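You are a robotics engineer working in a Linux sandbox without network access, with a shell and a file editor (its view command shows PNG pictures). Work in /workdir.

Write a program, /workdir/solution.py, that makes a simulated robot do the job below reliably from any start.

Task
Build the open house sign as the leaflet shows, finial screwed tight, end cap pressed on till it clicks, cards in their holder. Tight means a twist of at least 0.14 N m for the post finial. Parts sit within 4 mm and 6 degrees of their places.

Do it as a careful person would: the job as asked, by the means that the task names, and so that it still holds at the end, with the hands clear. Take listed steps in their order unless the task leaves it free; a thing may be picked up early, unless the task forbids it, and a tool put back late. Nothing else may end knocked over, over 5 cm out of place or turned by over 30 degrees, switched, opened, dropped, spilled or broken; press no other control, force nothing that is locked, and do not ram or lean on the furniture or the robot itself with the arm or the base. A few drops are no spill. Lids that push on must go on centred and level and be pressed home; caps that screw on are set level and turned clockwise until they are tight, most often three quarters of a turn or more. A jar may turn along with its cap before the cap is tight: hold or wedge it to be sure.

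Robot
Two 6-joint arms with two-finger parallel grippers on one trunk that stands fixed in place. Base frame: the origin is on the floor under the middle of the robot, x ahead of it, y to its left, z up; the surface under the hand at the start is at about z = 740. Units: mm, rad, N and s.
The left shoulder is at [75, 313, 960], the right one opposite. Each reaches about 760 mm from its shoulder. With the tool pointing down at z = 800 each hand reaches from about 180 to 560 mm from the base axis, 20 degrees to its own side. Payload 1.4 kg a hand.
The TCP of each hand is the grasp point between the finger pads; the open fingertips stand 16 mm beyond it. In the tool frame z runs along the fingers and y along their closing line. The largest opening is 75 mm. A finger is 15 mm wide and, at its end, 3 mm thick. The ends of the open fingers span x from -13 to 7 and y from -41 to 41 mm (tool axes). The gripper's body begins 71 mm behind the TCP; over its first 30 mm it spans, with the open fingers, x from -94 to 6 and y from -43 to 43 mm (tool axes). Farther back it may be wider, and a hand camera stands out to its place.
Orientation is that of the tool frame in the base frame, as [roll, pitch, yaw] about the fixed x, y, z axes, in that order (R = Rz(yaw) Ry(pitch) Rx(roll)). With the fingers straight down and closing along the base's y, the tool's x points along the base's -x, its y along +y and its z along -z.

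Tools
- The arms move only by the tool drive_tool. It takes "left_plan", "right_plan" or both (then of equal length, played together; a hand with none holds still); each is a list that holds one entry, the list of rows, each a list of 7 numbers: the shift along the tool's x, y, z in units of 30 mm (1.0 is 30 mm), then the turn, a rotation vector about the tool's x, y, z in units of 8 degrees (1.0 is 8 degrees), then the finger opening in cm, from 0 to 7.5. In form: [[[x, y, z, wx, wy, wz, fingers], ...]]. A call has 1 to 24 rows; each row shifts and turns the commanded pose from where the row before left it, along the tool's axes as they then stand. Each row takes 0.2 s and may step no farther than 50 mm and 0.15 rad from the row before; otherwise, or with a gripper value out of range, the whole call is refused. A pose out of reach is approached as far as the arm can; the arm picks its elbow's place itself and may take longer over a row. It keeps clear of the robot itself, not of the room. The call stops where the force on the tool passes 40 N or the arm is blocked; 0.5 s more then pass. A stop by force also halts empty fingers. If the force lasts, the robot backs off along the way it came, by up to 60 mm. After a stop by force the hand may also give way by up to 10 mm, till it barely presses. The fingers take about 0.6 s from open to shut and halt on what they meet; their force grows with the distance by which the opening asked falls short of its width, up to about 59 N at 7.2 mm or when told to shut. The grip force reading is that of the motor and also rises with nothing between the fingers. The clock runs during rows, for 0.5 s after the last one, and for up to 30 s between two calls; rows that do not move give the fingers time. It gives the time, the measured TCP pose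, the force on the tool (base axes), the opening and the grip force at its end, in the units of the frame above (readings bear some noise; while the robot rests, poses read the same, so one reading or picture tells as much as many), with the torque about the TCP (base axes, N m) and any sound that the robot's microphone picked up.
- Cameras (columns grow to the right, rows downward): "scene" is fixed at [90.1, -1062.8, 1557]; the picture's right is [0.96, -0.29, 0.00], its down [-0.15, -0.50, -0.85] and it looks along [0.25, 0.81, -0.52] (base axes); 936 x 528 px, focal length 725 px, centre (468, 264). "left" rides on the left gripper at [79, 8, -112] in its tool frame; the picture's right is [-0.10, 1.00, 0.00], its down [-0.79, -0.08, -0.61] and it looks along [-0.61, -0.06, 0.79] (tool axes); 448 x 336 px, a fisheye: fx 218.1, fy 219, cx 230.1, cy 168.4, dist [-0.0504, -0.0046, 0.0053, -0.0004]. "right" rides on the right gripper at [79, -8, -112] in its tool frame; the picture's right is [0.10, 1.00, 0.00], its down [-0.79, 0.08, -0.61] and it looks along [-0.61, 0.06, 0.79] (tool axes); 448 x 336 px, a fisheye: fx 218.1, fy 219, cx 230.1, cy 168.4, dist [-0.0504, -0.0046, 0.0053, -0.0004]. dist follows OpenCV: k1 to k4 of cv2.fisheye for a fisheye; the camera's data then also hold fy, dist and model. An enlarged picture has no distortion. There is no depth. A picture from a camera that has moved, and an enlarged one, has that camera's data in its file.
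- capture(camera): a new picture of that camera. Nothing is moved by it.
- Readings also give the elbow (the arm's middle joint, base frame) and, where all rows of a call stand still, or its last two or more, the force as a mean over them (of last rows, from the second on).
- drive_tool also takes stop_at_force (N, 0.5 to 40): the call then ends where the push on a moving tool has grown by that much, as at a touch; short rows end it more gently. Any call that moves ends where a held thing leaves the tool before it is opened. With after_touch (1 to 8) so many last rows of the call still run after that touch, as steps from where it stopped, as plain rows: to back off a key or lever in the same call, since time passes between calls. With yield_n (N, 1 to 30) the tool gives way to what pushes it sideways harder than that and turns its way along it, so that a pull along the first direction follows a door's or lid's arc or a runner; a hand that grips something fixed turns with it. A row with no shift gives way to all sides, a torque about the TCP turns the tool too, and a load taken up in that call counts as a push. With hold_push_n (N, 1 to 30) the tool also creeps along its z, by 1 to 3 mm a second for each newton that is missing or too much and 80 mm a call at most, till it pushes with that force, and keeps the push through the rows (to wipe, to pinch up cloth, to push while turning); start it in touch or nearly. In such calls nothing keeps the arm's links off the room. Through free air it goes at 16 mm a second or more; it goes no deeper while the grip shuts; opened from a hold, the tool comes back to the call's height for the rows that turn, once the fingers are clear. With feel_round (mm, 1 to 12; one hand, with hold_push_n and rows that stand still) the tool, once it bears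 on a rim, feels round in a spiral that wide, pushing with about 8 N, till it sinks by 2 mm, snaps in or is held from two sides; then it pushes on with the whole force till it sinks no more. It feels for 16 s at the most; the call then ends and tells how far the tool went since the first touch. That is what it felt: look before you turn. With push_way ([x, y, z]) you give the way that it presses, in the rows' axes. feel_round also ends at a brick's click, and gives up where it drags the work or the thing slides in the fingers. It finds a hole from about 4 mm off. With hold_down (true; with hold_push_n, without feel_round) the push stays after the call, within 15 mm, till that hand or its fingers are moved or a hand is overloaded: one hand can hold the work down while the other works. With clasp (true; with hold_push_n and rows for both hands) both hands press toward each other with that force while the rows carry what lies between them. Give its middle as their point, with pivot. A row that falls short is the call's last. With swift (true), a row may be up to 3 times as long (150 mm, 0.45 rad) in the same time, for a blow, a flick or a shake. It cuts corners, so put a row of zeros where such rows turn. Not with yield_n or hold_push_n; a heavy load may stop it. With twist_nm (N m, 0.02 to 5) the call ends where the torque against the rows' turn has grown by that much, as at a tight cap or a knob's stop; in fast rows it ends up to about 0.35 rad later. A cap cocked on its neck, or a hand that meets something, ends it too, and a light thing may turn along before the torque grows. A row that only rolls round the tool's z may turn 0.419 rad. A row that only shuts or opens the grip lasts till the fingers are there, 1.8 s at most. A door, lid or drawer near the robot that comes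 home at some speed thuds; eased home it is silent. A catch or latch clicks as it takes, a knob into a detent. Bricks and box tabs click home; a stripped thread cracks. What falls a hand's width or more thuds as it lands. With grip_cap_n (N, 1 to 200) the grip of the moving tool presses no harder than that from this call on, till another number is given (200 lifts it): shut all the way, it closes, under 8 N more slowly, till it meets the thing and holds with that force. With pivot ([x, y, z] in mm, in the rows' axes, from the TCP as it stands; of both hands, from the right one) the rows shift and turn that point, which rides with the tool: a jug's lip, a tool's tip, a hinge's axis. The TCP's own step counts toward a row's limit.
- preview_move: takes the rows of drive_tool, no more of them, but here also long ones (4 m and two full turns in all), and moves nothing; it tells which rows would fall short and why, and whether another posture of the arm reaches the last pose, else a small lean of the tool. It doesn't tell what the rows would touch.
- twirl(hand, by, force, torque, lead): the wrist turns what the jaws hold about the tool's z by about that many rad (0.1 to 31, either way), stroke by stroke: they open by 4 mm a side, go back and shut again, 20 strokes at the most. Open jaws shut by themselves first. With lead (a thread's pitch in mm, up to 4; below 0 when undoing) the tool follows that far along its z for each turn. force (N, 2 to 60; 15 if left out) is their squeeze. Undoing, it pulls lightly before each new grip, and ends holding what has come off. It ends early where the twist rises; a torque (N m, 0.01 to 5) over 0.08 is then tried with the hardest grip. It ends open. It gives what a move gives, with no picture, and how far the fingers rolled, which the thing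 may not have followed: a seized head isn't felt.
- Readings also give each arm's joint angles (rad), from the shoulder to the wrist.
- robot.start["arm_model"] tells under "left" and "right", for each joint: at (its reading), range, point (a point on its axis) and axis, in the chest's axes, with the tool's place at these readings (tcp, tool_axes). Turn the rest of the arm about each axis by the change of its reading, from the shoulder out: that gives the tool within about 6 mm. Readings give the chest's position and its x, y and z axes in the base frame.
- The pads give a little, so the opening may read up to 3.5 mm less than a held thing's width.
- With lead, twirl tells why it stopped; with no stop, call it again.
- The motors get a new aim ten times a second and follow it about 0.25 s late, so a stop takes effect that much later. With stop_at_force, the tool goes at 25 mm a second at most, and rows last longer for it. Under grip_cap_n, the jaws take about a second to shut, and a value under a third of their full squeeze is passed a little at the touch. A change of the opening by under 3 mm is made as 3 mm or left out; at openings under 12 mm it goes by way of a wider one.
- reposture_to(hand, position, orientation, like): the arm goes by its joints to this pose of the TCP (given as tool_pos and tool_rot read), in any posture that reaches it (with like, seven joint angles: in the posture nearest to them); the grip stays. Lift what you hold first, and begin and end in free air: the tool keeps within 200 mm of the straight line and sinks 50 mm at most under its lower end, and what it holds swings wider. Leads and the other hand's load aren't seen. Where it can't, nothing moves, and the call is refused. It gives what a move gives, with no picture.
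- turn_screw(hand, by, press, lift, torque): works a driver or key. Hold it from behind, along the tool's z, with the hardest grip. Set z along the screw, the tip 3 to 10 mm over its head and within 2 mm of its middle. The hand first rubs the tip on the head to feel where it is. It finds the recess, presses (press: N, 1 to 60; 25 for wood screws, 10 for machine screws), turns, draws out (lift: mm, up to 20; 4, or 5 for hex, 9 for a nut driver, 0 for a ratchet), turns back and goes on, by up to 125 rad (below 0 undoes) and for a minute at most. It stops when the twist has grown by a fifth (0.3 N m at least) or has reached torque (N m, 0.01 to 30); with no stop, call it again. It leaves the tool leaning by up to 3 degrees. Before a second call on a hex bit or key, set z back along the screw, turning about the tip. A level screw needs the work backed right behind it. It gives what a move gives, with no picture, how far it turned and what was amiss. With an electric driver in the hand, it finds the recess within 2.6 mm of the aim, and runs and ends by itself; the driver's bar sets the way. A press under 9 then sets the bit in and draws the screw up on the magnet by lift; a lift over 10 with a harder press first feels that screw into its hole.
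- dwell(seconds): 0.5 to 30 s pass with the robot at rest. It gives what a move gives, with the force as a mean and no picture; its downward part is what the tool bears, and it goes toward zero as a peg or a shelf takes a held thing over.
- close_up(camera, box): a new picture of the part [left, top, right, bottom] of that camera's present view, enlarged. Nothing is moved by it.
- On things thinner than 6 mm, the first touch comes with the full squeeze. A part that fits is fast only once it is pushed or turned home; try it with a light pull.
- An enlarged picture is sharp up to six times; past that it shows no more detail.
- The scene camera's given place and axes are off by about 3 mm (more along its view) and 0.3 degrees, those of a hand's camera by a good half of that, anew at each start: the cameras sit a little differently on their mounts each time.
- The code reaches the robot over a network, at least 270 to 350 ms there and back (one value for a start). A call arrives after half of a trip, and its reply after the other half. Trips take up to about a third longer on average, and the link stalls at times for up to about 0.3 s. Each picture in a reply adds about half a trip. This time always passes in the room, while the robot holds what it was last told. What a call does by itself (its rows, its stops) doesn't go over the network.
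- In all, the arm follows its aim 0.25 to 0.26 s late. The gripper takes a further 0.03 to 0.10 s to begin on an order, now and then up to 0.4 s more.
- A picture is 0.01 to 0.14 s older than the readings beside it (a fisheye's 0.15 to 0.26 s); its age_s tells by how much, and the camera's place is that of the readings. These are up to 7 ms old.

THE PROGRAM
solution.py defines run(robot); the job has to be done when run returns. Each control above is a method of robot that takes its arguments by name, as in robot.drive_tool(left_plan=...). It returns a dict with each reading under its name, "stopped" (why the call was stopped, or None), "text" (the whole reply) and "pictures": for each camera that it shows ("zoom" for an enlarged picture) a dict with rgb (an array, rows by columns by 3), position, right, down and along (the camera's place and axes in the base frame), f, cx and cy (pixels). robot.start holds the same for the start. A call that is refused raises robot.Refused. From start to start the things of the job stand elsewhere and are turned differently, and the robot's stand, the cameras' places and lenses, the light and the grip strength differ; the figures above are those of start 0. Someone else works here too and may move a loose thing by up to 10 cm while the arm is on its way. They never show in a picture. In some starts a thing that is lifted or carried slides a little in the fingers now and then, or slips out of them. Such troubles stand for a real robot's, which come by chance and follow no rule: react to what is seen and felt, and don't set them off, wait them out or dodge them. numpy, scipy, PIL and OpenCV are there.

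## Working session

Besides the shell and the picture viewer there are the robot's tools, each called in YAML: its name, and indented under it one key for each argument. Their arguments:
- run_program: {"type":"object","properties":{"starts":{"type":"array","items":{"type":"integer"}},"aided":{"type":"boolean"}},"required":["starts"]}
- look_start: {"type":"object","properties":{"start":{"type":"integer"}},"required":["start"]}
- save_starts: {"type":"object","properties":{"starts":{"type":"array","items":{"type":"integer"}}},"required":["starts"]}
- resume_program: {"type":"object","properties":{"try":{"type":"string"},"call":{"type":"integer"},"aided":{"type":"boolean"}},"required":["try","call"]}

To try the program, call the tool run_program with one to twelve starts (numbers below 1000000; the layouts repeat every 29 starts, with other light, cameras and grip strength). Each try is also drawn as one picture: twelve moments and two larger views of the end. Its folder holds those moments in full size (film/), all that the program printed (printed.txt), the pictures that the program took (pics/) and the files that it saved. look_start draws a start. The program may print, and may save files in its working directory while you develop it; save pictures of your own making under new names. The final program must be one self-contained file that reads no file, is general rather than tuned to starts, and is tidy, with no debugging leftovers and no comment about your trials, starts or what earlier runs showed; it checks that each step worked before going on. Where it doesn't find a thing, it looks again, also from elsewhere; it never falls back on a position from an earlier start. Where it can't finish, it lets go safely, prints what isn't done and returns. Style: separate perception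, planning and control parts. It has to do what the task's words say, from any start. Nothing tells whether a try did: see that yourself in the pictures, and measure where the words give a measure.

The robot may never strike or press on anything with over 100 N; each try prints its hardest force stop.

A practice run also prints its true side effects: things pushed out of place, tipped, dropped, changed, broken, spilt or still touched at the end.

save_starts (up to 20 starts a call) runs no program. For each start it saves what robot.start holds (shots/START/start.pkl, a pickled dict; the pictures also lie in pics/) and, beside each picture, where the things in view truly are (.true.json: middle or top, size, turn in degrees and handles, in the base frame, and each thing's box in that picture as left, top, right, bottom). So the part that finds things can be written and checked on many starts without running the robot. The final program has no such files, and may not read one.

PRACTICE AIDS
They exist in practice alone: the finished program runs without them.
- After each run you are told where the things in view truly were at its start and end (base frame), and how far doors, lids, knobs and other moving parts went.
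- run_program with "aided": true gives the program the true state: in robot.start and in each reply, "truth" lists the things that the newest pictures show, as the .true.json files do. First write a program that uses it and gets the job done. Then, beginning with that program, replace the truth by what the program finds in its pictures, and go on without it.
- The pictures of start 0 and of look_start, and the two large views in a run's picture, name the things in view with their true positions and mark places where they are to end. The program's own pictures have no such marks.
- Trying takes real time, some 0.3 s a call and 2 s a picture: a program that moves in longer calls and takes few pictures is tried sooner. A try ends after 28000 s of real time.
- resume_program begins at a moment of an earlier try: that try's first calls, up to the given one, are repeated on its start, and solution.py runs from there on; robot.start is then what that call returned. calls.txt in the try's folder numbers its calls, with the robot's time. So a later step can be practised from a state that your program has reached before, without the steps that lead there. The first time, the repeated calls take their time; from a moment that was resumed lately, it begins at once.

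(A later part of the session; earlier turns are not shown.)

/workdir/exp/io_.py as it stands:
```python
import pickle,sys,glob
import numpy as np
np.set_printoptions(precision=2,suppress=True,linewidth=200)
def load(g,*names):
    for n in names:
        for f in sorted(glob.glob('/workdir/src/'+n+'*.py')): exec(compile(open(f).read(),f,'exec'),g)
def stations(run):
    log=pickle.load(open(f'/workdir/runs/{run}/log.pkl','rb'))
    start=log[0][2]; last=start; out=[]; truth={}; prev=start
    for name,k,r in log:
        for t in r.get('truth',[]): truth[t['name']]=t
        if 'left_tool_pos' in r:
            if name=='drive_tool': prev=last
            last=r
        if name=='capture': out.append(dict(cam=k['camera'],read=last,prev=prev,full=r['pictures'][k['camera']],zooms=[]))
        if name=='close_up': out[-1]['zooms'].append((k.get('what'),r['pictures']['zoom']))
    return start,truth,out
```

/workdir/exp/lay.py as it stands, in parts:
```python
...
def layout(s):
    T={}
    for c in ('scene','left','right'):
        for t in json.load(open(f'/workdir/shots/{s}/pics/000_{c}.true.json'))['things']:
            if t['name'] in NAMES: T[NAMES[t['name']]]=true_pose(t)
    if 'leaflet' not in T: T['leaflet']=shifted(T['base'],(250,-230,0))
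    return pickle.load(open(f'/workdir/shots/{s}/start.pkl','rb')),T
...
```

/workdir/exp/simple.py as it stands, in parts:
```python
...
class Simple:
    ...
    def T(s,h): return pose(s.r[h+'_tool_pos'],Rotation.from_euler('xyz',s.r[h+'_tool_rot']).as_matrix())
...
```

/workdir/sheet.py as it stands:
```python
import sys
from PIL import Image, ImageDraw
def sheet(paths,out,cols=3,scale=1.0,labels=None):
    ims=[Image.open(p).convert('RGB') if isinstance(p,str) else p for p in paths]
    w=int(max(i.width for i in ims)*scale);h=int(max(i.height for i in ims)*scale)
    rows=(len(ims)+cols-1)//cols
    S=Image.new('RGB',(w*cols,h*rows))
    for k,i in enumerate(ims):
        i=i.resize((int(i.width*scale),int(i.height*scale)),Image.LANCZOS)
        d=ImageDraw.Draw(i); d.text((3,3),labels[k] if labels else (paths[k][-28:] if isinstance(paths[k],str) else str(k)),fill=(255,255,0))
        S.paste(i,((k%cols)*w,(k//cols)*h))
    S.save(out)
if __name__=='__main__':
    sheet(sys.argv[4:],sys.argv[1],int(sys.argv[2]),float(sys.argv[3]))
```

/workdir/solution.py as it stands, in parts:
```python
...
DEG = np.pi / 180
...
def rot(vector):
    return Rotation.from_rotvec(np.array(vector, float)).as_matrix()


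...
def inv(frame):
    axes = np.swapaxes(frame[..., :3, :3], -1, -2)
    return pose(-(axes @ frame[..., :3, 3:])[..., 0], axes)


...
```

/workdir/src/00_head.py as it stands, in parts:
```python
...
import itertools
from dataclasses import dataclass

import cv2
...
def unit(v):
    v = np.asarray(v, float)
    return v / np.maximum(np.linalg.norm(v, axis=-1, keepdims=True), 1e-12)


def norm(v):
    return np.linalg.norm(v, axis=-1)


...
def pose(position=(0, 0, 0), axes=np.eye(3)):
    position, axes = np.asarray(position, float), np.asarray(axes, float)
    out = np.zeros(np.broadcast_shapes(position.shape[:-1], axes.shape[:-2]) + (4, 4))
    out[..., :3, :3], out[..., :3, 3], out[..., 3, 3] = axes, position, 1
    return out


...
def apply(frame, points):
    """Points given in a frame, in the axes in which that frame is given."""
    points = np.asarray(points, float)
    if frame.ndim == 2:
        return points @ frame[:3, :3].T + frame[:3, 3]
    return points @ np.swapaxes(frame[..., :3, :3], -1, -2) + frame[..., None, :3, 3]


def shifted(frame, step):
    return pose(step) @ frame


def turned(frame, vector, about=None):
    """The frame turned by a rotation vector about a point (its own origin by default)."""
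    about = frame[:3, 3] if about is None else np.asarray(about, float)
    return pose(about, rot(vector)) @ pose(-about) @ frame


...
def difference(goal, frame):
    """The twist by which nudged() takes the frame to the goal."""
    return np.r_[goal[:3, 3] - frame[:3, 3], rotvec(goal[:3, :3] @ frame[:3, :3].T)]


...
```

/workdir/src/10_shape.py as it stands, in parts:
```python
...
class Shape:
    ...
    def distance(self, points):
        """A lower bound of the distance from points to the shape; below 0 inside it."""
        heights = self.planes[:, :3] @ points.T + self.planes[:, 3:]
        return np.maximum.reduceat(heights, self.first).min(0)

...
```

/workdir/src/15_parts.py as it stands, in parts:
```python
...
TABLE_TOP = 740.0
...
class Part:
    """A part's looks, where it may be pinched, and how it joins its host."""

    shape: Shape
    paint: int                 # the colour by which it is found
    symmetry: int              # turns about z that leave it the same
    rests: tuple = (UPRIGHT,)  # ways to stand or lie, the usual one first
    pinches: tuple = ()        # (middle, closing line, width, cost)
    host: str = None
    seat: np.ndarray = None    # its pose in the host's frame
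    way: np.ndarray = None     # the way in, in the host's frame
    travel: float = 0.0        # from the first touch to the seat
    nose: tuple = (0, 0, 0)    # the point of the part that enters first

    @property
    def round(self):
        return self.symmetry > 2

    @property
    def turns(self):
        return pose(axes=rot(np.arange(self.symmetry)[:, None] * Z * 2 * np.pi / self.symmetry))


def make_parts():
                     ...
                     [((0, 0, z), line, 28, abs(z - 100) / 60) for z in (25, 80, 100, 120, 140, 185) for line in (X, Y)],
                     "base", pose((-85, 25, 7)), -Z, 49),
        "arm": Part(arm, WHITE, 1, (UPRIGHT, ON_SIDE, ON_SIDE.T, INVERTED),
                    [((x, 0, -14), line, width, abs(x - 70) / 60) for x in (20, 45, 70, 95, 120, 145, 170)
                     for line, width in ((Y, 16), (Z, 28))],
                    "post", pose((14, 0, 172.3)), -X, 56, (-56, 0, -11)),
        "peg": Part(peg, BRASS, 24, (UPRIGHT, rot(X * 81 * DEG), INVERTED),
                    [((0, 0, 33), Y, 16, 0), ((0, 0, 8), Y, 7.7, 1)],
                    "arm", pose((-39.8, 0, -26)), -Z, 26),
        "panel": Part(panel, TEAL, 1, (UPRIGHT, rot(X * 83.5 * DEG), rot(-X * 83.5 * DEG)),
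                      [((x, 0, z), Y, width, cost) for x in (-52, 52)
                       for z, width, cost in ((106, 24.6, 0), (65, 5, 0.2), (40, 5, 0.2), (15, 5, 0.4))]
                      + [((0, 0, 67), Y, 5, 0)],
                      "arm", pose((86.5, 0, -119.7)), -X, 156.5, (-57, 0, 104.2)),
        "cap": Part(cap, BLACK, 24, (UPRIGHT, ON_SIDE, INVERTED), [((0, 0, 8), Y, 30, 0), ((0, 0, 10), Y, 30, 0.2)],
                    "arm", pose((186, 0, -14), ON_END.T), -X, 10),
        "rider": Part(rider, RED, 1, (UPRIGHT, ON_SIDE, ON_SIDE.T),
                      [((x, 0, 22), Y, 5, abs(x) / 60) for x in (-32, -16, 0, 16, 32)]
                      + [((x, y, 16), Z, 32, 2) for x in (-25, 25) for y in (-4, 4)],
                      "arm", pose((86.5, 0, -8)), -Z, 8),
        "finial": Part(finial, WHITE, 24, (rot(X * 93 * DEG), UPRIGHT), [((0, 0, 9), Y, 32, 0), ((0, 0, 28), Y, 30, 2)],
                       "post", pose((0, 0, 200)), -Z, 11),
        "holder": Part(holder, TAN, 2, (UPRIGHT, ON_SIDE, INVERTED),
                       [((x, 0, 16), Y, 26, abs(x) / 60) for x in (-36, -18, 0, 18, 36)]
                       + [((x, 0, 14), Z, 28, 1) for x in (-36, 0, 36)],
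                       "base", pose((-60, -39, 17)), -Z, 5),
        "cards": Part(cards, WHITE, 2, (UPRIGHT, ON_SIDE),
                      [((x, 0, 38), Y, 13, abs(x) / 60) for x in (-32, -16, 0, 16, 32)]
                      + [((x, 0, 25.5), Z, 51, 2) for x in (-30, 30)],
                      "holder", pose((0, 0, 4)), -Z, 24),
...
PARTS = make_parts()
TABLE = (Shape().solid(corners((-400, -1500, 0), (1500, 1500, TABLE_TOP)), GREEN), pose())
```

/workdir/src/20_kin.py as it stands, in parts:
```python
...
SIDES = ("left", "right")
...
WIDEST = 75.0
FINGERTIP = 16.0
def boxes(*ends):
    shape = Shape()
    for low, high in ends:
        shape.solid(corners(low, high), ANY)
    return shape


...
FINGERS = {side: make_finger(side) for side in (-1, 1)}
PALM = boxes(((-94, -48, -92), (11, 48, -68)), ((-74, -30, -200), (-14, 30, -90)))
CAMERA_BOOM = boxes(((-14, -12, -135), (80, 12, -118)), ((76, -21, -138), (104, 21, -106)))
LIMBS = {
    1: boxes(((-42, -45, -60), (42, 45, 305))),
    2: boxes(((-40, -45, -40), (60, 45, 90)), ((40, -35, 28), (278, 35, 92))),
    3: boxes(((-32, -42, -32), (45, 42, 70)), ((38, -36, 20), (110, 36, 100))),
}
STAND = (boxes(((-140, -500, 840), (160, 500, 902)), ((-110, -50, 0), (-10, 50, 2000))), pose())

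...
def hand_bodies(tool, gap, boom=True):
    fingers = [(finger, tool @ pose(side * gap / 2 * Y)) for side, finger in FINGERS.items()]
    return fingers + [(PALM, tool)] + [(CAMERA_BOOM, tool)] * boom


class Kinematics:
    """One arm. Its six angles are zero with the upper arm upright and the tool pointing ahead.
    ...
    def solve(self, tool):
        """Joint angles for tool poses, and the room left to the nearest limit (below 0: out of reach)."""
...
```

View /workdir/v/a.png

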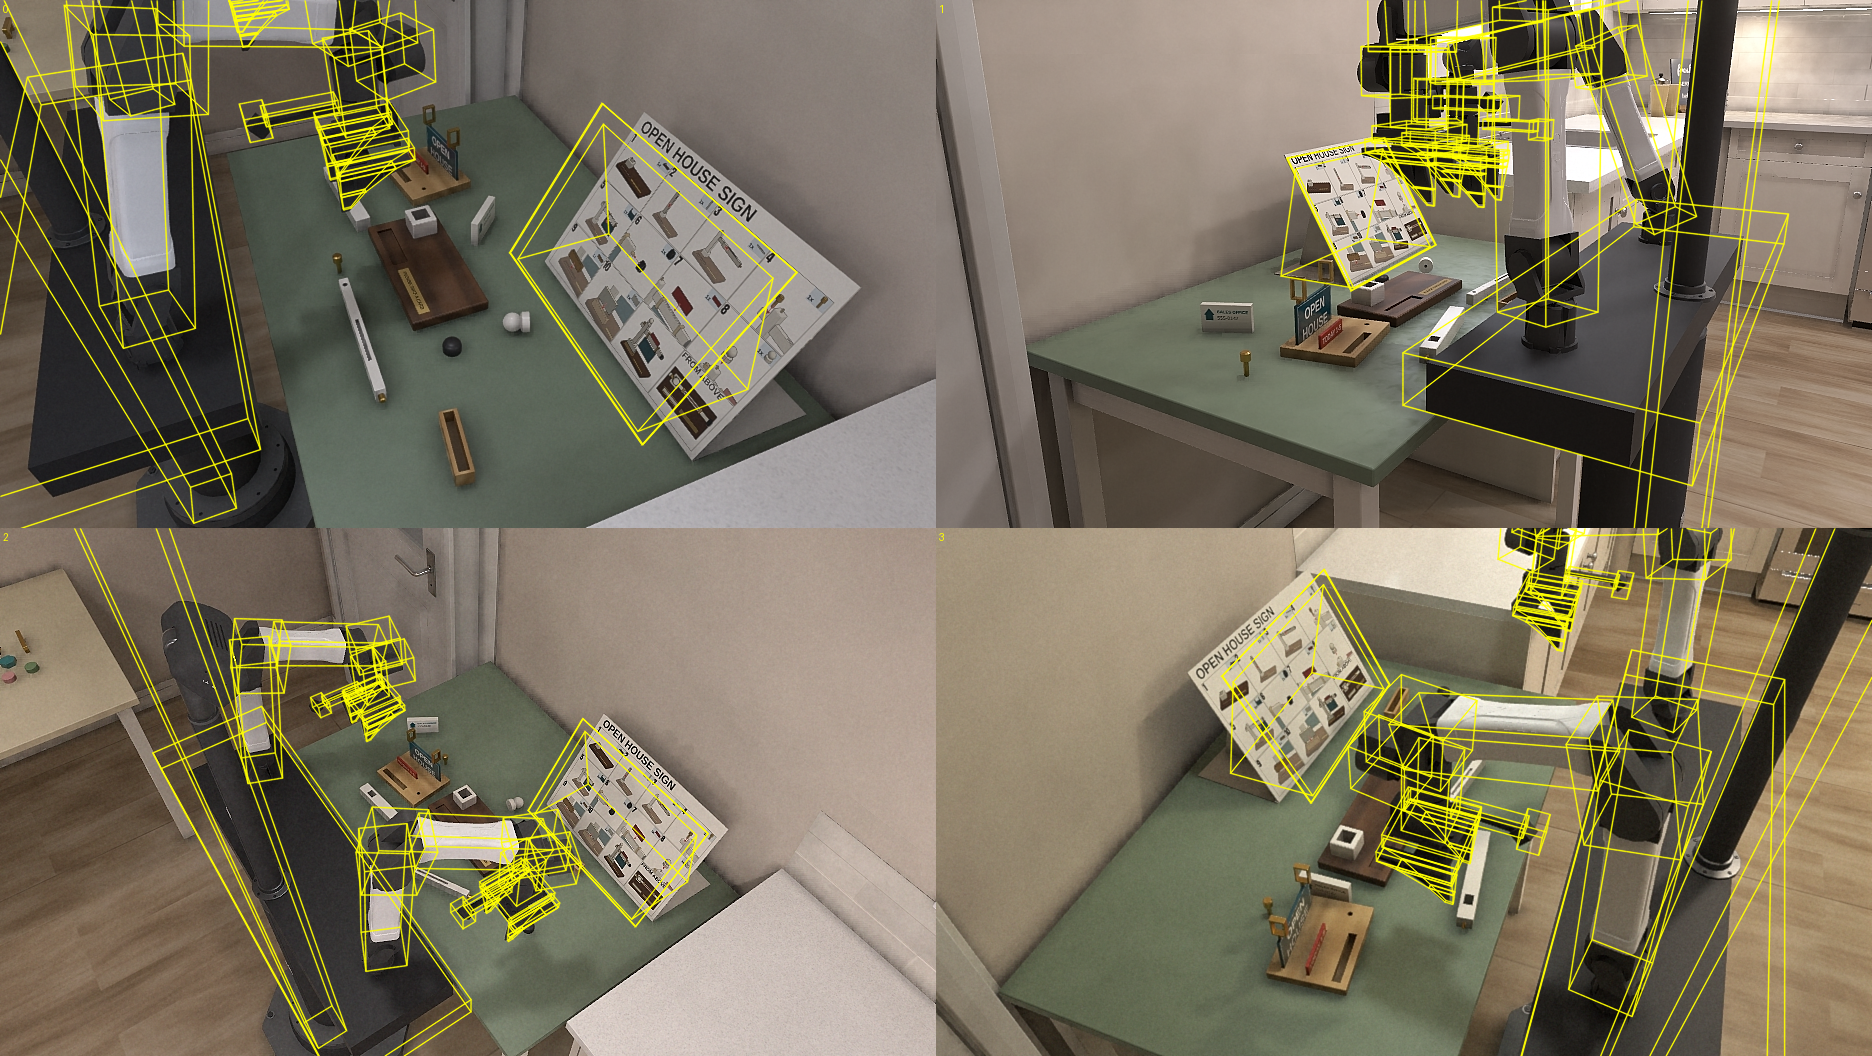

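```bash
cd /workdir && python3 - <<'E'
p='src/20_kin.py'; s=open(p).read()
s=s.replace("((38, -36, 20), (110, 36, 100))","((36, -42, -25), (112, 42, 100))")
s=s.replace("STAND = (boxes(((-140, -500, 840), (160, 500, 902)), ((-110, -50, 0), (-10, 50, 2000))), pose())",
"STAND = (boxes(((-140, -490, 835), (130, 490, 900)), ((-110, -55, 0), (60, 55, 1500)), ((-110, -90, 1500), (220, 90, 1900))),\n         pose())")
open(p,'w').write(s)
E
cat > src/50_space.py <<'E'
# ======================================================================================
# Planning: free space
# ======================================================================================

AMPLE = 25.0  # clearances are not measured beyond this


def make_hand_skin():
    """Points on the hand, how each moves with the opening, and the room that each needs."""
    def from_tip(points):
        return norm(points - FINGERTIP * Z)

    skins = [(shape.skin(lambda p: 3 + 0.17 * from_tip(p)), side)
             for side, shape in [*FINGERS.items(), (0, PALM), (0, CAMERA_BOOM)]]
    points = np.vstack([skin for skin, _ in skins])
    return points, np.vstack([np.tile(side * Y / 2, (len(skin), 1)) for skin, side in skins]), 0.04 * from_tip(points)


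HAND_SKIN, HAND_SLIDE, HAND_MARGIN = make_hand_skin()
LIMB_SKINS = {link: shape.skin(lambda p: 55) for link, shape in LIMBS.items()}


@functools.cache
def part_skin(name):
    return PARTS[name].shape.skin(lambda p: 12)


class Space:
    """Things to keep clear of, as (shape, pose). Clearances are given for whole stacks of poses."""

    def __init__(self, things):
        self.things = [(shape, inv(frame).astype(np.float32)) for shape, frame in things]

    def clearance(self, frames, skin, margins=0.0):
        least, margins = np.full(len(frames), AMPLE), np.broadcast_to(margins, len(skin))
        middle = (skin.min(0) + skin.max(0)) / 2
        radius = (norm(skin - middle) + margins).max()
        frames, skin = frames.astype(np.float32), skin.astype(np.float32)
        for shape, back in self.things:
            local = back @ frames
            outside = np.abs(apply(local, [middle])[:, 0] - shape.middle) - (shape.high - shape.middle)
            near = np.flatnonzero((norm(np.maximum(outside, 0)) < radius + least) & (least > -AMPLE))
            if len(near):
                points = local[near, :3, :3] @ skin.T + local[near, :3, 3:]
                outside = np.maximum(points - shape.high[:, None], shape.low[:, None] - points).max(1)
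                which, point = np.nonzero(outside - margins < least[near, None])
                if len(which):
                    np.minimum.at(least, near[which], shape.distance(points[which, :, point]) - margins[point])
        return least

    def of_hand(self, tools, gap):
        return self.clearance(tools, HAND_SKIN + gap * HAND_SLIDE, HAND_MARGIN)

    def of_limbs(self, frames):
        return np.min([self.clearance(frames[link], skin, 8.0) for link, skin in LIMB_SKINS.items()], 0)

    def of_arm(self, arm, q, gap, load=None):
        """The clearance of a whole arm, also from itself; a load is (part, pose in the tool's frame)."""
        frames = arm.frames(q)
        found = [self.of_limbs(frames)]
        for space, tools in [(self, frames[-1]), *((Space([(LIMBS[k], pose())]), inv(frames[k]) @ frames[-1]) for k in (1, 2))]:
            found.append(space.of_hand(tools, gap) + (0 if space is self else 12))
            if load:
                found.append(space.clearance(tools @ load[1], part_skin(load[0])))
        return np.min(found, 0)


E
cat > src/55_grasp.py <<'E'
# ======================================================================================
# Planning: grasps
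# ======================================================================================

@dataclass
class Grasps:
    """Tool poses in a part's frame, with the part's width between the fingers and a cost."""

    tools: np.ndarray
    widths: np.ndarray
    costs: np.ndarray

    def __getitem__(self, which):
        which = np.atleast_1d(which)
        return Grasps(self.tools[which], self.widths[which], self.costs[which])

    def __len__(self):
        return len(self.tools)


@functools.cache
def grasps_of(name):
    part, rows = PARTS[name], []
    space = Space([(part.shape, pose())])
    for middle, line, width, cost in part.pinches:
        across = np.cross(line, Y if line[0] else X)
        for side, depth in itertools.product((1, -1), (0, 5, 9)):
            along = rot(np.arange(0, 360, 10)[:, None] * DEG * line) @ across
            axes = np.stack(np.broadcast_arrays(np.cross(side * line, along), side * line, along), -1)
            tools = pose(middle - depth * along, axes)
            rows += [(tool, width, cost + (depth / 8) ** 2) for tool in tools[space.of_hand(tools, width + 16) > 0]]
    return Grasps(*map(np.array, zip(*rows)))


def sweep_costs(arm, space, grasps, stations):
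    """The cost of each grasp for a series of (tool poses, extra opening); infinite where it can't be done."""
    q, room = arm.solve(np.stack([tools for tools, _ in stations]))
    room = np.where(np.abs(np.diff(q, axis=0)).max((0, 2)) < 1.2, room.min(0), -1)
    clear = np.where(room > 0, AMPLE, -1.0)
    for angles, (tools, extra) in zip(q, stations):
        for width in np.unique(grasps.widths[clear > 0]):
            alive = (clear > 0) & (grasps.widths == width)
            clear[alive] = np.minimum(clear[alive], space.of_hand(tools[alive], min(width + extra, WIDEST)))
        alive = clear > 0
        clear[alive] = np.minimum(clear[alive], space.of_limbs(arm.frames(angles[alive])))
    return np.where(clear > 0, 6 * np.exp(-room / 0.1) + 4 * np.exp(-np.abs(clear) / 2), np.inf)


E
cat > exp/t2.py <<'E'
exec(open('/workdir/exp/lay.py').read()); t0=time.time(); load(globals(),'0','1','2','30','50','55'); print(time.time()-t0,len(HAND_SKIN),[len(s) for s in LIMB_SKINS.values()])
ORDER=['post','arm','peg','panel','cap','rider','finial','holder','cards']
print([len(grasps_of(n)) for n in ORDER])
for s,dx in [(s,0) for s in range(15)]+[(13,50),(11,50),(5,50),(2,100)]:
    st,W=layout(s); A={h:Kinematics(h,st) for h in SIDES}; out=[]; t0=time.time()
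    W={k:shifted(T,dx*X) for k,T in W.items()}
    for n in ORDER:
        P=PARTS[n]; G=grasps_of(n); sp=Space([TABLE,STAND]+[(PARTS[k].shape,T) for k,T in W.items() if k!=n])
        seat=W[P.host]@P.seat; way=W[P.host][:3,:3]@P.way; pk={};pl={}
        for h in SIDES:
            pk[h]=np.min([sweep_costs(A[h],sp,G,[(T,14),(T@pose(-40*Z),14),(shifted(T,25*Z),0)]) for T in [W[n]@u@G.tools for u in P.turns]],0)
            pl[h]=np.min([sweep_costs(A[h],sp,G,[(T,0),(T,8),(T@pose(-30*Z),8),(shifted(T,-way*(P.travel+10)),0)]) for T in [seat@u@G.tools for u in P.turns]],0)
        d={h:(pk[h]+pl[h]+G.costs).min() for h in SIDES}; h=min(d,key=d.get)
        f=lambda v:'-' if v==np.inf else '%.0f'%v
        out.append(f"{n[:3]}:"+(h[0].upper()+f(d[h]) if d[h]<6 else '['+f(d[h])+' pk'+','.join(f(pk[h].min()) for h in SIDES)+' pl'+','.join(f(pl[h].min()) for h in SIDES)+']'))
        W[n]=seat
    print(s,W['base'][:2,3],' '.join(out),'%.0fs'%(time.time()-t0))
E
export OMP_NUM_THREADS=1 OPENBLAS_NUM_THREADS=1; python3 exp/t2.py
```

```text
0.35634446144104004 227 [30, 29, 21]
[1664, 1867, 432, 942, 432, 1916, 432, 1550, 1388]
0 [470. -25.] pos:[- pk-,- pl-,-] arm:[- pk-,- pl-,-] peg:[- pk-,- pl-,-] pan:[- pk-,- pl-,-] cap:[- pk-,- pl-,-] rid:[- pk-,- pl-,-] fin:[- pk-,- pl-,-] hol:[- pk-,- pl-,-] car:[- pk-,- pl-,-] 2s
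1 [ 470. -175.] pos:[- pk-,- pl-,-] arm:[- pk-,- pl-,-] peg:[- pk-,- pl-,-] pan:[- pk-,- pl-,-] cap:[- pk-,- pl-,-] rid:[- pk-,- pl-,-] fin:[- pk-,- pl-,-] hol:[- pk-,- pl-,-] car:[- pk-,- pl-,-] 2s
2 [ 470. -125.] pos:[- pk-,- pl-,-] arm:[- pk-,- pl-,-] peg:[- pk-,- pl-,-] pan:[- pk-,- pl-,-] cap:[- pk-,- pl5,-] rid:[- pk-,- pl-,-] fin:[- pk-,- pl-,-] hol:[- pk-,- pl-,-] car:[- pk-,- pl-,-] 2s
3 [470. -25.] pos:[- pk-,- pl-,-] arm:[- pk-,- pl-,-] peg:[- pk-,- pl-,-] pan:[- pk-,- pl-,-] cap:[- pk-,- pl-,-] rid:[- pk-,- pl-,-] fin:[- pk-,- pl-,-] hol:[- pk-,- pl-,-] car:[- pk-,- pl-,-] 2s
4 [470. -75.] pos:[- pk-,- pl-,-] arm:[- pk-,- pl-,-] peg:[- pk-,- pl-,-] pan:[- pk-,- pl-,-] cap:[- pk-,- pl5,-] rid:[- pk-,- pl-,-] fin:[- pk-,- pl-,-] hol:[- pk-,- pl-,-] car:[- pk-,- pl-,-] 2s
5 [520. -75.] pos:[- pk-,- pl-,-] arm:[- pk-,- pl-,-] peg:[- pk-,- pl-,-] pan:[- pk-,- pl-,-] cap:[- pk-,- pl-,-] rid:[- pk-,- pl-,-] fin:[- pk-,- pl-,-] hol:[- pk-,- pl-,-] car:[- pk-,- pl-,-] 2s
6 [ 470. -175.] pos:[- pk-,- pl-,-] arm:[- pk-,- pl-,-] peg:[- pk-,- pl-,-] pan:[- pk-,- pl-,-] cap:[- pk-,- pl-,-] rid:[- pk-,- pl-,-] fin:[- pk-,- pl-,-] hol:[- pk-,- pl-,-] car:[- pk-,- pl-,-] 2s
7 [470.  25.] pos:[- pk-,- pl-,-] arm:[- pk-,- pl-,-] peg:[- pk-,- pl-,-] pan:[- pk-,- pl-,-] cap:[- pk-,- pl-,-] rid:[- pk-,- pl-,-] fin:[- pk-,- pl-,-] hol:[- pk-,- pl-,-] car:[- pk-,- pl-,-] 2s
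8 [470. -75.] pos:[- pk-,- pl-,-] arm:[- pk-,- pl-,-] peg:[- pk-,- pl-,-] pan:[- pk-,- pl-,-] cap:[- pk-,- pl4,-] rid:[- pk-,- pl-,-] fin:[- pk-,- pl-,-] hol:[- pk-,- pl-,-] car:[- pk-,- pl-,-] 2s
9 [570. -25.] pos:[- pk-,- pl-,-] arm:[- pk-,- pl-,-] peg:[- pk-,- pl-,-] pan:[- pk-,- pl-,-] cap:[- pk-,- pl3,-] rid:[- pk-,- pl-,-] fin:[- pk-,- pl-,-] hol:[- pk-,- pl-,-] car:[- pk-,- pl-,-] 2s
10 [470. -75.] pos:[- pk-,- pl-,-] arm:[- pk-,- pl-,-] peg:[- pk-,- pl-,-] pan:[- pk-,- pl-,-] cap:[- pk-,- pl5,-] rid:[- pk-,- pl-,-] fin:[- pk-,- pl-,-] hol:[- pk-,- pl-,-] car:[- pk-,- pl-,-] 2s
11 [520.  25.] pos:[- pk-,- pl-,-] arm:[- pk-,- pl-,-] peg:[- pk-,- pl-,-] pan:[- pk-,- pl-,-] cap:[- pk-,- pl3,-] rid:[- pk-,- pl-,-] fin:[- pk-,- pl-,-] hol:[- pk-,- pl-,-] car:[- pk-,- pl-,-] 2s
12 [470. -75.] pos:[- pk-,- pl-,-] arm:[- pk-,- pl-,-] peg:[- pk-,- pl-,-] pan:[- pk-,- pl-,-] cap:[- pk-,- pl5,-] rid:[- pk-,- pl-,-] fin:[- pk-,- pl-,-] hol:[- pk-,- pl-,-] car:[- pk-,- pl-,-] 2s
13 [ 520. -225.] pos:[- pk-,- pl-,-] arm:[- pk-,- pl-,-] peg:[- pk-,- pl-,-] pan:[- pk-,- pl-,-] cap:[- pk-,- pl-,-] rid:[- pk-,- pl-,-] fin:[- pk-,- pl-,-] hol:[- pk-,- pl-,-] car:[- pk-,- pl-,-] 2s
14 [520. -25.] pos:[- pk-,- pl-,-] arm:[- pk-,- pl-,-] peg:[- pk-,- pl-,-] pan:[- pk-,- pl-,-] cap:[- pk-,- pl3,-] rid:[- pk-,- pl-,-] fin:[- pk-,- pl-,-] hol:[- pk-,- pl-,-] car:[- pk-,- pl-,-] 2s
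13 [ 570. -225.] pos:[- pk-,- pl-,-] arm:[- pk-,- pl-,-] peg:[- pk-,- pl-,-] pan:[- pk-,- pl-,-] cap:[- pk-,- pl-,-] rid:[- pk-,- pl-,-] fin:[- pk-,- pl5,-] hol:[- pk-,- pl-,-] car:[- pk-,- pl-,-] 2s
11 [570.  25.] pos:[- pk-,- pl-,-] arm:[- pk-,- pl-,-] peg:[- pk-,- pl-,-] pan:[- pk-,- pl-,-] cap:[- pk-,- pl4,-] rid:[- pk-,- pl-,-] fin:[- pk-,- pl-,3] hol:[- pk-,- pl-,-] car:[- pk-,- pl-,-] 2s
5 [570. -75.] pos:[- pk-,- pl-,-] arm:[- pk-,- pl-,-] peg:[- pk-,- pl-,-] pan:[- pk-,- pl-,-] cap:[- pk-,- pl-,-] rid:[- pk-,- pl-,-] fin:[- pk-,- pl-,-] hol:[- pk-,- pl-,-] car:[- pk-,- pl-,-] 2s
2 [ 570. -125.] pos:[- pk-,- pl-,-] arm:[- pk-,- pl-,-] peg:[- pk-,- pl-,-] pan:[- pk-,- pl-,-] cap:[- pk-,- pl-,-] rid:[- pk-,- pl-,-] fin:[- pk-,- pl-,-] hol:[- pk-,- pl-,-] car:[- pk-,- pl-,-] 2s
```

```bash
cd /workdir && python3 - <<'E'
p='src/50_space.py'; s=open(p).read()
s=s.replace("""for link, shape in LIMBS.items()}
""","""for link, shape in LIMBS.items()}
LIMB_SKINS[1] = LIMB_SKINS[1][LIMB_SKINS[1][:, 2] > 150]
""")
open(p,'w').write(s)
E
export OMP_NUM_THREADS=1 OPENBLAS_NUM_THREADS=1; python3 exp/t2.py
```

```text
0.31200695037841797 227 [12, 29, 21]
[1664, 1867, 432, 942, 432, 1916, 432, 1550, 1388]
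0 [470. -25.] pos:L3 arm:R2 peg:[- pk-,0 pl-,-] pan:[- pk0,- pl-,0] cap:R4 rid:[11 pk0,- pl0,0] fin:R2 hol:[- pk-,0 pl2,-] car:L3 3s
1 [ 470. -175.] pos:L3 arm:R2 peg:[- pk0,0 pl-,-] pan:[- pk0,- pl-,2] cap:R5 rid:[- pk1,- pl1,1] fin:R3 hol:R5 car:[- pk-,- pl1,2] 3s
2 [ 470. -125.] pos:R3 arm:R2 peg:[- pk-,0 pl-,-] pan:[- pk0,- pl-,1] cap:R5 rid:L5 fin:R5 hol:[- pk-,0 pl-,-] car:[- pk0,0 pl2,-] 3s
3 [470. -25.] pos:L3 arm:R2 peg:[- pk0,- pl-,-] pan:[- pk0,- pl-,0] cap:R4 rid:L3 fin:[- pk-,0 pl0,0] hol:L4 car:L3 3s
4 [470. -75.] pos:R2 arm:R2 peg:[- pk-,- pl-,-] pan:[- pk0,- pl-,1] cap:R5 rid:L3 fin:R2 hol:L5 car:L3 3s
5 [520. -75.] pos:L4 arm:R2 peg:[- pk0,0 pl-,-] pan:[- pk0,- pl-,5] cap:R5 rid:[- pk0,- pl1,0] fin:R3 hol:[- pk-,0 pl2,-] car:L3 3s
6 [ 470. -175.] pos:L2 arm:R2 peg:[- pk-,0 pl-,-] pan:[- pk0,- pl-,2] cap:R5 rid:[- pk1,- pl1,1] fin:R6 hol:[- pk-,0 pl-,3] car:[- pk-,- pl1,2] 3s
7 [470.  25.] pos:L2 arm:R2 peg:[- pk0,0 pl-,-] pan:[- pk0,- pl-,1] cap:R5 rid:L6 fin:[- pk-,9 pl0,0] hol:[- pk-,0 pl2,-] car:[- pk-,- pl1,1] 3s
8 [470. -75.] pos:[6 pk0,0 pl0,0] arm:R2 peg:[- pk1,1 pl-,-] pan:[- pk0,1 pl-,1] cap:R5 rid:R4 fin:R4 hol:[- pk-,0 pl2,-] car:L3 3s
9 [570. -25.] pos:L5 arm:[- pk0,0 pl0,0] peg:[- pk0,0 pl-,-] pan:[- pk-,- pl-,-] cap:[- pk-,- pl2,0] rid:[- pk1,- pl-,1] fin:R2 hol:[- pk-,- pl2,-] car:L3 2s
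10 [470. -75.] pos:L3 arm:R2 peg:[- pk0,- pl-,-] pan:[- pk0,- pl-,1] cap:R5 rid:L3 fin:[13 pk-,6 pl0,0] hol:[- pk-,- pl2,-] car:L3 2s
11 [520.  25.] pos:L3 arm:R4 peg:[- pk1,- pl-,-] pan:[- pk0,- pl-,1] cap:R4 rid:[7 pk0,- pl0,0] fin:R5 hol:[- pk-,- pl1,-] car:L3 2s
12 [470. -75.] pos:R3 arm:R2 peg:[- pk0,0 pl-,-] pan:[- pk-,- pl-,1] cap:R5 rid:[- pk-,- pl0,0] fin:R4 hol:[- pk-,0 pl2,-] car:L3 3s
13 [ 520. -225.] pos:R2 arm:R5 peg:[- pk0,0 pl-,-] pan:[- pk0,- pl-,-] cap:R6 rid:[- pk0,- pl-,-] fin:R3 hol:[- pk-,- pl-,3] car:[- pk-,- pl2,3] 2s
14 [520. -25.] pos:L2 arm:R3 peg:[- pk1,- pl-,-] pan:[- pk5,- pl-,1] cap:R4 rid:[- pk0,- pl0,0] fin:[- pk-,0 pl0,0] hol:[- pk-,0 pl2,-] car:R3 2s
13 [ 570. -225.] pos:[9 pk0,0 pl0,0] arm:[- pk-,0 pl4,0] peg:[- pk0,0 pl-,-] pan:[- pk0,- pl-,-] cap:[7 pk-,2 pl-,1] rid:[- pk1,- pl-,-] fin:R3 hol:[- pk-,- pl-,2] car:[- pk-,- pl2,2] 2s
11 [570.  25.] pos:[- pk0,0 pl0,0] arm:[- pk0,0 pl0,0] peg:[- pk-,- pl-,-] pan:[- pk-,- pl-,-] cap:R4 rid:[- pk1,- pl-,1] fin:[- pk-,- pl0,0] hol:[- pk-,- pl1,-] car:L3 2s
5 [570. -75.] pos:L5 arm:[- pk0,0 pl0,0] peg:[- pk0,0 pl-,-] pan:[- pk-,- pl-,-] cap:R5 rid:[- pk1,- pl-,-] fin:R4 hol:[- pk-,0 pl2,-] car:L3 2s
2 [ 570. -125.] pos:L5 arm:[- pk-,0 pl0,0] peg:[- pk-,- pl-,-] pan:[- pk0,- pl-,-] cap:R5 rid:[- pk1,- pl-,-] fin:[- pk-,0 pl0,0] hol:[- pk-,- pl4,-] car:L3 2s
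```

```bash
cd /workdir && ls src && python3 - <<'E'
p='src/15_parts.py'; s=open(p).read()
s=s.replace("""    nose: tuple = (0, 0, 0)    # the point of the part that enters first
""","""    nose: tuple = (0, 0, 0)    # the point of the part that enters first
    spare: float = 0.0         # it may be let go this far short of the seat
""")
s=s.replace('''"arm", pose((-39.8, 0, -26)), -Z, 26),''','''"arm", pose((-39.8, 0, -26)), -Z, 26, spare=10),''')
s=s.replace("""                      + [((0, 0, 67), Y, 5, 0)],""","""                      + [((x, y, 104.2), Z, 37, 3) for x in (-52, 52) for y in (-11.5, 11.5)]
                      + [((x, 0, 106), X, 10, 0.5) for x in (-52, 52)] + [((0, 0, 67), Y, 5, 0)],""")
open(p,'w').write(s)
E
cat > src/55_grasp.py <<'E'
# ======================================================================================
# Planning: grasps, and the way of a part from where it lies to its seat
# ======================================================================================

APPROACH = 40.0   # the hand comes up to a grasp, and leaves it, along its fingers from this far
LIFT = 25.0       # a part is lifted off, and set down from, this high
STANDOFF = 12.0   # a part is lined up this far before its first touch
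OPEN_TO_TAKE, OPEN_TO_LEAVE = 14.0, 9.0


@dataclass
class Grasps:
    """Tool poses in a part's frame, each with the part's width between the fingers and a cost."""

    tools: np.ndarray
    widths: np.ndarray
    costs: np.ndarray

    def __getitem__(self, which):
        which = np.atleast_1d(which)
        return Grasps(self.tools[which], self.widths[which], self.costs[which])

    def __len__(self):
        return len(self.tools)

    def choice(self, more_costs, count):
        """Indices of up to so many cheap and unlike grasps."""
        costs, chosen = self.costs + more_costs, []
        while len(chosen) < count and np.isfinite(costs).any():
            chosen.append(costs.argmin())
            unlike = (self.tools - self.tools[chosen[-1]]) / (0.4, 0.4, 0.4, 25)
            costs = costs + 2 * np.exp(-(unlike ** 2).sum((1, 2)))
            costs[chosen[-1]] = np.inf
        return np.array(chosen, int)


@dataclass
class Move:
    """What is to be done next with a part: 'take', 'place', 'hand over' or 'set down'."""

    kind: str
    cost: float
    part: np.ndarray = None  # the part's pose
    side: str = None         # the hand that takes it
    grasp: Grasps = None
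    gap: float = None


@functools.cache
def grasps_of(name):
    part, rows = PARTS[name], []
    space = Space([(part.shape, pose())])
    for middle, line, width, cost in part.pinches:
        across = np.cross(line, Y if line[0] else X)
        for side, depth in itertools.product((1, -1), (0, 5, 9)):
            along = rot(np.arange(0, 360, 10)[:, None] * DEG * line) @ across
            axes = np.stack(np.broadcast_arrays(np.cross(side * line, along), side * line, along), -1)
            tools = pose(middle - depth * along, axes)
            rows += [(tool, width, cost + (depth / 8) ** 2)
                     for tool in tools[space.of_hand(tools, width + OPEN_TO_TAKE) > 0]]
    return Grasps(*map(np.array, zip(*rows)))


def reach_cost(room):
    return np.where(room > 0, 6 * np.exp(-np.abs(room) / 0.1), np.inf)


def sweep_costs(arm, space, widths, stations, slack=0.0):
    """The costs of passing stations, each (array of tool poses, opening beyond the width); inf if barred."""
    shape = stations[0][0].shape[:-2]
    widths = np.broadcast_to(widths, shape).ravel()
    alive, room, clear, last = np.arange(len(widths)), np.inf, AMPLE, None
    for tools, extra in stations:
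        tools = tools.reshape(-1, 4, 4)[alive]
        q, room_here = arm.solve(tools)
        room = np.minimum(room, room_here) * (1 if last is None else np.abs(q - last).max(1) < 1.2)
        clear = np.where(room > 0, clear, -1.0)
        for width in np.unique(widths[alive]):
            which = (clear > 0) & (widths[alive] == width)
            clear[which] = np.minimum(clear[which], space.of_hand(tools[which], min(width + extra, WIDEST)) + slack)
        clear[clear > 0] = np.minimum(clear[clear > 0], space.of_limbs(arm.frames(q[clear > 0])) + slack)
        alive, room, last, clear = (values[clear > 0] for values in (alive, room, q, clear))
    costs = np.full(len(widths), np.inf)
    costs[alive] = reach_cost(room) + 4 * np.exp(-clear / 2)
    return costs.reshape(shape)


def surroundings(poses, *left_out):
    return [TABLE, STAND] + [(PARTS[name].shape, frame) for name, frame in poses.items() if name not in left_out]


class Routes:
    """The ways by which the hands can bring one part to its seat, among things at given poses."""

    CHANGE_COST = 6.0
    TRIED = 40

    def __init__(self, name, arms, poses):
        self.name, self.part, self.arms, self.poses = name, PARTS[name], arms, poses
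        self.space = Space(surroundings(poses, name))
        self.onward = functools.cache(self.onward)
        self.depots = functools.cache(self.depots)

    def taking(self, side, grasps, parts, slack=0.0):
        """The costs (poses by grasps) of taking the part from, or setting it down at, given poses."""
        tools = parts[..., None, :, :] @ grasps.tools
        stations = [(tools, OPEN_TO_TAKE), (tools @ pose(-APPROACH * Z), OPEN_TO_TAKE), (shifted(tools, LIFT * Z), 0)]
        return sweep_costs(self.arms[side], self.space, grasps.widths, stations, slack)

    def takes(self, side, skewed):
        """For each grasp, the best move that takes the part from where it is.

        In a skewed grasp the fingers come a little askew, and the part turns into line as they shut.
        """
        grasps, at = grasps_of(self.name), self.poses[self.name]
        middle = apply(at, self.part.shape.middle)
        outward = np.cross(unit((middle - self.arms[side].origin) * (1, 1, 0)), Z)
        in_rack = apply(at, self.part.shape.vertices)[:, 2].min() > TABLE_TOP + 2.5
        skews = [(0, 0)]
        if skewed and not self.part.round:
            skews += [(0, 4)] if in_rack else [(yaw, lean) for yaw in (0, -15, 15, -30, 30, -42, 42) for lean in (0, 8)][1:]
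        moves = [Move("take", np.inf)] * len(grasps)
        for yaw, lean in skews:
            parts = turned(turned(at, yaw * DEG * Z, middle), lean * DEG * outward, middle) @ self.part.turns
            tools = parts[:, None] @ grasps.tools
            tools[..., :3, 3] = ((at @ self.part.turns)[:, None] @ grasps.tools)[..., :3, 3]
            extra = OPEN_TO_TAKE + abs(yaw) + lean
            stations = [(tools, extra), (tools @ pose(-APPROACH * Z), extra), (shifted(tools, LIFT * Z), extra)]
            space = Space(surroundings(self.poses)) if yaw else self.space
            costs = sweep_costs(self.arms[side], space, grasps.widths, stations) + abs(yaw) / 6 + lean / 3
            for k, turn in enumerate(costs.argmin(0)):
                if costs[turn, k] < moves[k].cost:
                    moves[k] = Move("take", costs[turn, k], tools[turn, k] @ inv(grasps.tools[k]), side, grasps[k],
                                    min(grasps.widths[k] + extra, WIDEST))
        return moves

    def places(self, side, grasps, slack=0.0):
        host = self.poses[self.part.host]
        back = -host[:3, :3] @ self.part.way
        seats = host @ self.part.seat @ self.part.turns
        tools = shifted(seats, self.part.spare * back)[:, None] @ grasps.tools
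        way_in = np.linspace(self.part.travel + STANDOFF - self.part.spare, 0, 2 + int(self.part.travel / 40))
        stations = [(shifted(tools, step * back), 0) for step in way_in]
        stations += [(tools @ pose(-step * Z), OPEN_TO_LEAVE) for step in (0, APPROACH / 3, APPROACH)]
        costs = sweep_costs(self.arms[side], self.space, grasps.widths, stations, slack)
        return [Move("place", costs[turn, k], seats[turn]) for k, turn in enumerate(costs.argmin(0))]

    def hand_overs(self, side, grasps, changes):
        other = OTHER[side]
        takers = self.onward(other, changes)
        takers = takers[takers.choice(0, self.TRIED)]
        random = np.random.default_rng(0)
        parts = pose(random.uniform((330, -90, 900), (440, 90, 1080), (900, 3)),
                     Rotation.random(900, random).as_matrix()) @ pose(-self.part.shape.middle)
        parts = parts[self.space.clearance(parts, part_skin(self.name)) >= AMPLE]

        def meeting_costs(hand, held):
            tools = parts[:, None] @ held.tools
            stations = [(tools @ pose(-step * Z), 2 * OPEN_TO_TAKE) for step in (0, APPROACH)]
            return sweep_costs(self.arms[hand], self.space, held.widths, stations, -15)

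        giving, taking, moves = meeting_costs(side, grasps), meeting_costs(other, takers) + takers.costs, []
        for k, tool in enumerate(grasps.tools):
            giver = Space(hand_bodies(tool, grasps.widths[k]) + hand_bodies(tool, grasps.widths[k] + OPEN_TO_TAKE)[:2])
            clear = np.full(len(takers), AMPLE)
            for width, extra in itertools.product(np.unique(takers.widths), (0, OPEN_TO_TAKE)):
                which = takers.widths == width
                clear[which] = np.minimum(clear[which], giver.of_hand(takers.tools[which], min(width + extra, WIDEST)))
            costs = giving[:, k, None] + taking + np.where(clear > 2, 6 * np.exp(-np.abs(clear) / 5), np.inf)
            moves.append(self.first_free_meeting(side, grasps[k], takers, parts, costs))
        return moves

    def first_free_meeting(self, side, grasp, takers, parts, costs):
        """The cheapest of the meetings (poses by takers) at which the two arms keep clear of each other."""
        giver, taker = self.arms[side], self.arms[OTHER[side]]
        for at, k in zip(*np.unravel_index(np.argsort(costs, axis=None)[:6], costs.shape)):
            if np.isfinite(costs[at, k]):
                bodies = giver.bodies(giver.solve(parts[at] @ grasp.tools[0])[0], grasp.widths[0])
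                q = taker.solve(parts[at] @ takers.tools[k:k + 1])[0]
                if min(Space(bodies).of_limbs(taker.frames(q))[0],
                       Space(bodies[:len(LIMBS)]).of_arm(taker, q, WIDEST)[0]) > 10:
                    return Move("hand over", costs[at, k] + self.CHANGE_COST, parts[at], OTHER[side], takers[k],
                                min(takers.widths[k] + OPEN_TO_TAKE, WIDEST))
        return Move("hand over", np.inf)

    def depots(self, changes):
        """Free poses on the table, each with the cost of getting the part from there to its seat."""
        shape, base = self.part.shape, self.poses["base"][:3, 3]
        spots = np.array([(x, y, 0) for x in np.arange(max(260, base[0] - 200), 480, 25) for y in range(-300, 301, 25)])
        parts = []
        for rest in self.part.rests[:self.part.steady]:
            lift = (TABLE_TOP - ((shape.vertices - shape.middle) @ rest[2]).min()) * Z
            yaws = rot(np.arange(0, 360, 20)[:, None] * DEG * Z)
            parts.append(pose(spots[:, None] + lift, yaws @ rest) @ pose(-shape.middle))
        parts = np.concatenate(parts, 1)
        neighbours = Space(surroundings(self.poses, self.name)[1:])
        clear = neighbours.clearance(parts.reshape(-1, 4, 4), part_skin(self.name), 20.0).reshape(parts.shape[:2])
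        merit, chosen = np.median(clear, 1) - 0.06 * norm(spots - (340, 0, 0)), []
        for _ in range(6):
            chosen.append(merit.argmax())
            merit[norm(spots - spots[chosen[-1]]) < 70] = -np.inf
        parts, costs = parts[chosen], []
        turns = self.part.turns[::max(1, self.part.symmetry // 12)]
        for side in SIDES:
            takers = self.onward(side, changes)
            takers = takers[takers.choice(0, self.TRIED // (4 if self.part.round else 1))]
            costs.append((self.taking(side, takers, parts[:, :, None] @ turns) + takers.costs).min((2, 3), initial=np.inf))
        costs = np.min(costs, 0) + np.where(clear[chosen] > 0, 2 - 2 * clear[chosen] / AMPLE, np.inf)
        return parts[np.isfinite(costs)], costs[np.isfinite(costs)]

    def set_downs(self, side, grasps, changes, slack=0.0, later=None):
        """Moves to a depot, from which these routes (or later ones) lead on."""
        parts, onward = (later or self).depots(changes)
        if not len(parts):
            return [Move("set down", np.inf)] * len(grasps)
        costs = self.taking(side, grasps, parts, slack) + onward[:, None] + self.CHANGE_COST
        return [Move("set down", costs[at, k], parts[at]) for k, at in enumerate(costs.argmin(0))]

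    def from_hand(self, side, grasps, changes, slack=0.0):
        """For each grasp, the best next move, with at most so many changes of grasp to come."""
        options = [self.places(side, grasps, slack)]
        if changes and len(grasps) and not self.part.round:
            options.append(self.hand_overs(side, grasps, changes - 1))
        if changes and len(grasps) and self.part.steady:
            options.append(self.set_downs(side, grasps, changes - 1, slack))
        return [cheapest(moves) for moves in zip(*options)]

    def onward(self, side, changes):
        """The grasps from which a hand gets the part to its seat, with their whole costs."""
        grasps = grasps_of(self.name)
        if changes:
            grasps = grasps[grasps.choice(0, 2 * self.TRIED)]
        costs = grasps.costs + [move.cost for move in self.from_hand(side, grasps, changes)]
        return Grasps(grasps.tools, grasps.widths, costs)[np.isfinite(costs)]

    def best_take(self, sequel, skewed, count=None):
        """The best move that takes the part up; sequel gives the moves that would follow grasps."""
        grasps, moves = grasps_of(self.name), [Move("take", np.inf)]
        for side in SIDES:
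            takes = self.takes(side, skewed)
            costs = np.array([move.cost for move in takes])
            chosen = grasps.choice(costs, count) if count else np.flatnonzero(np.isfinite(costs))
            if len(chosen):
                moves += [replace(takes[k], cost=costs[k] + grasps.costs[k] + then.cost)
                          for k, then in zip(chosen, sequel(side, grasps[chosen]))]
        return cheapest(moves)

    def first_move(self):
        best = Move("take", np.inf)
        for changes, skewed, enough in ((0, False, 7), (0, True, 10), (1, False, 15), (1, True, 22), (2, True, 0)):
            take = self.best_take(functools.partial(self.from_hand, changes=changes), skewed, changes and self.TRIED)
            best = cheapest([best, take])
            if best.cost < enough:
                break
        return best

    def next_move(self, side, grasp):
        for changes in range(3):
            move = self.from_hand(side, grasp, changes, slack=2.0)[0]
            if move.cost < 8 + 14 * changes:
                break
        return move


def cheapest(moves):
    return min(moves, key=lambda move: move.cost)


E
python3 - <<'E'
p='/workdir/src/15_parts.py'; s=open(p).read()
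s=s.replace("""    spare: float = 0.0 ""","""    steady: int = 1            # so many of the rests serve to set it down
    spare: float = 0.0 """)
s=s.replace("156.5, (-57, 0, 104.2))","156.5, (-57, 0, 104.2), steady=0)").replace("""pose((86.5, 0, -8)), -Z, 8),""","""pose((86.5, 0, -8)), -Z, 8, steady=0),""").replace("""pose((0, 0, 200)), -Z, 11),""","""pose((0, 0, 200)), -Z, 11, steady=2),""")
open(p,'w').write(s)
p='/workdir/src/00_head.py'; s=open(p).read()
s=s.replace("import dataclass\n","import dataclass, replace\n"); open(p,'w').write(s)
E
cat > exp/t2.py <<'E'
exec(open('/workdir/exp/lay.py').read()); load(globals(),'0','1','2','30','50','55')
ORDER=['post','arm','peg','panel','cap','rider','finial','holder','cards']
for s in map(int,sys.argv[1:]):
    st,W=layout(s); A={h:Kinematics(h,st) for h in SIDES}; out=[]; t0=time.time(); W0=dict(W)
    for n in ORDER:
        P=PARTS[n]; R=Routes(n,A,W); m=R.first_move()
        if np.isfinite(m.cost):
            m2=R.next_move(m.side,m.grasp); sk=min(norm(difference(m.part,W[n]@u)[3:]) for u in P.turns)/DEG
            out.append(f"{n[:3]}:{m.side[0].upper()}{m.cost:.0f}"+(f"~{sk:.0f}" if sk>1 else '')+{'place':'','hand over':'H','set down':'S'}[m2.kind])
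        if m.cost>14:
            R0=Routes(n,A,W0); m=R0.best_take(lambda h,g:R0.set_downs(h,g,0,later=R),True,40) if P.steady else Move('',np.inf)
            out.append(f"[{n[:3]} early {m.cost:.0f} pl{min(R.onward(h,0).costs.min(initial=99) for h in SIDES):.0f}]")
        W[n]=W[P.host]@P.seat
    print(s,W['base'][:2,3],' '.join(out),'%.0fs'%(time.time()-t0),flush=True)
E
export OMP_NUM_THREADS=1 OPENBLAS_NUM_THREADS=1; (timeout 550 python3 exp/t2.py 0 1 2 3 4 5 6 7 > /tmp/a 2>&1 & timeout 550 python3 exp/t2.py 8 9 10 11 12 13 14 >/tmp/b 2>&1; wait); cat /tmp/a /tmp/b
```

```text
00_head.py
10_shape.py
15_parts.py
20_kin.py
30_view.py
50_space.py
55_grasp.py
0 [470. -25.] pos:L3 arm:R2 peg:R9S pan:L8H cap:R4 rid:L10H fin:R2 hol:R12S car:L3 6s
1 [ 470. -175.] pos:L3 arm:R2 peg:L2 pan:L9H cap:R5 rid:L18H [rid early inf pl2] fin:R3 hol:R7 car:R11~15S 8s
2 [ 470. -125.] pos:R4 arm:R2 peg:R8S pan:R16H [pan early inf pl1] cap:R5 rid:L5 fin:R5 [hol early inf pl99] car:R6 9s
3 [470. -25.] pos:L3 arm:R2 peg:L2 pan:L7H cap:R4 rid:L3 [fin early inf pl2] hol:L4 car:L3 5s
4 [470. -75.] pos:R2 arm:R2 [peg early inf pl2] pan:L8H cap:R5 rid:L3 fin:R3 hol:L5 car:L3 3s
5 [520. -75.] pos:L4 arm:R3 peg:L3 pan:L16H [pan early inf pl6] cap:R5 rid:L11H fin:R3 hol:R12S car:L3 7s
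6 [ 470. -175.] pos:L2 arm:R2 peg:R8S pan:L10H cap:R5 rid:L18H [rid early inf pl2] fin:R6 hol:R10~15 car:R18~42S [car early 15 pl2] 10s
7 [470.  25.] pos:L2 arm:R2 peg:L3 pan:L9H cap:R5 rid:L6 [fin early inf pl2] hol:R11S car:L17~42S [car early 9 pl2] 8s
8 [470. -75.] pos:L6 arm:R2 peg:R10S pan:R9~4 cap:R5 rid:R5 fin:R4 hol:R12S car:L3 4s
9 [570. -25.] pos:L5 arm:R11H [peg early inf pl4] pan:L14H [pan early inf pl6] [cap early inf pl1] rid:L11H fin:R2 [hol early inf pl4] car:L3 8s
10 [470. -75.] pos:L3 arm:R2 peg:L4 pan:L7H cap:R5 rid:L3 fin:R13 [hol early inf pl5] car:L3 5s
11 [520.  25.] pos:L4 arm:R4 [peg early inf pl4] pan:L8H cap:R4 rid:L8 fin:R5 hol:R15~15S [hol early 15 pl3] car:L3 5s
12 [470. -75.] pos:R3 arm:R2 peg:L2 pan:L9H cap:R5 rid:L15~4H [rid early inf pl1] fin:R4 hol:R15S [hol early 15 pl7] car:L3 5s
13 [ 520. -225.] pos:R2 arm:R6 [peg early inf pl2] pan:R24H [pan early inf pl9] cap:R6 [rid early inf pl99] fin:R3 [hol early 19 pl4] car:R19~30S [car early 18 pl3] 12s
14 [520. -25.] pos:L2 arm:R3 peg:L12S pan:L8H cap:R4 rid:L10H [fin early inf pl2] hol:R12S car:L4 8s
```

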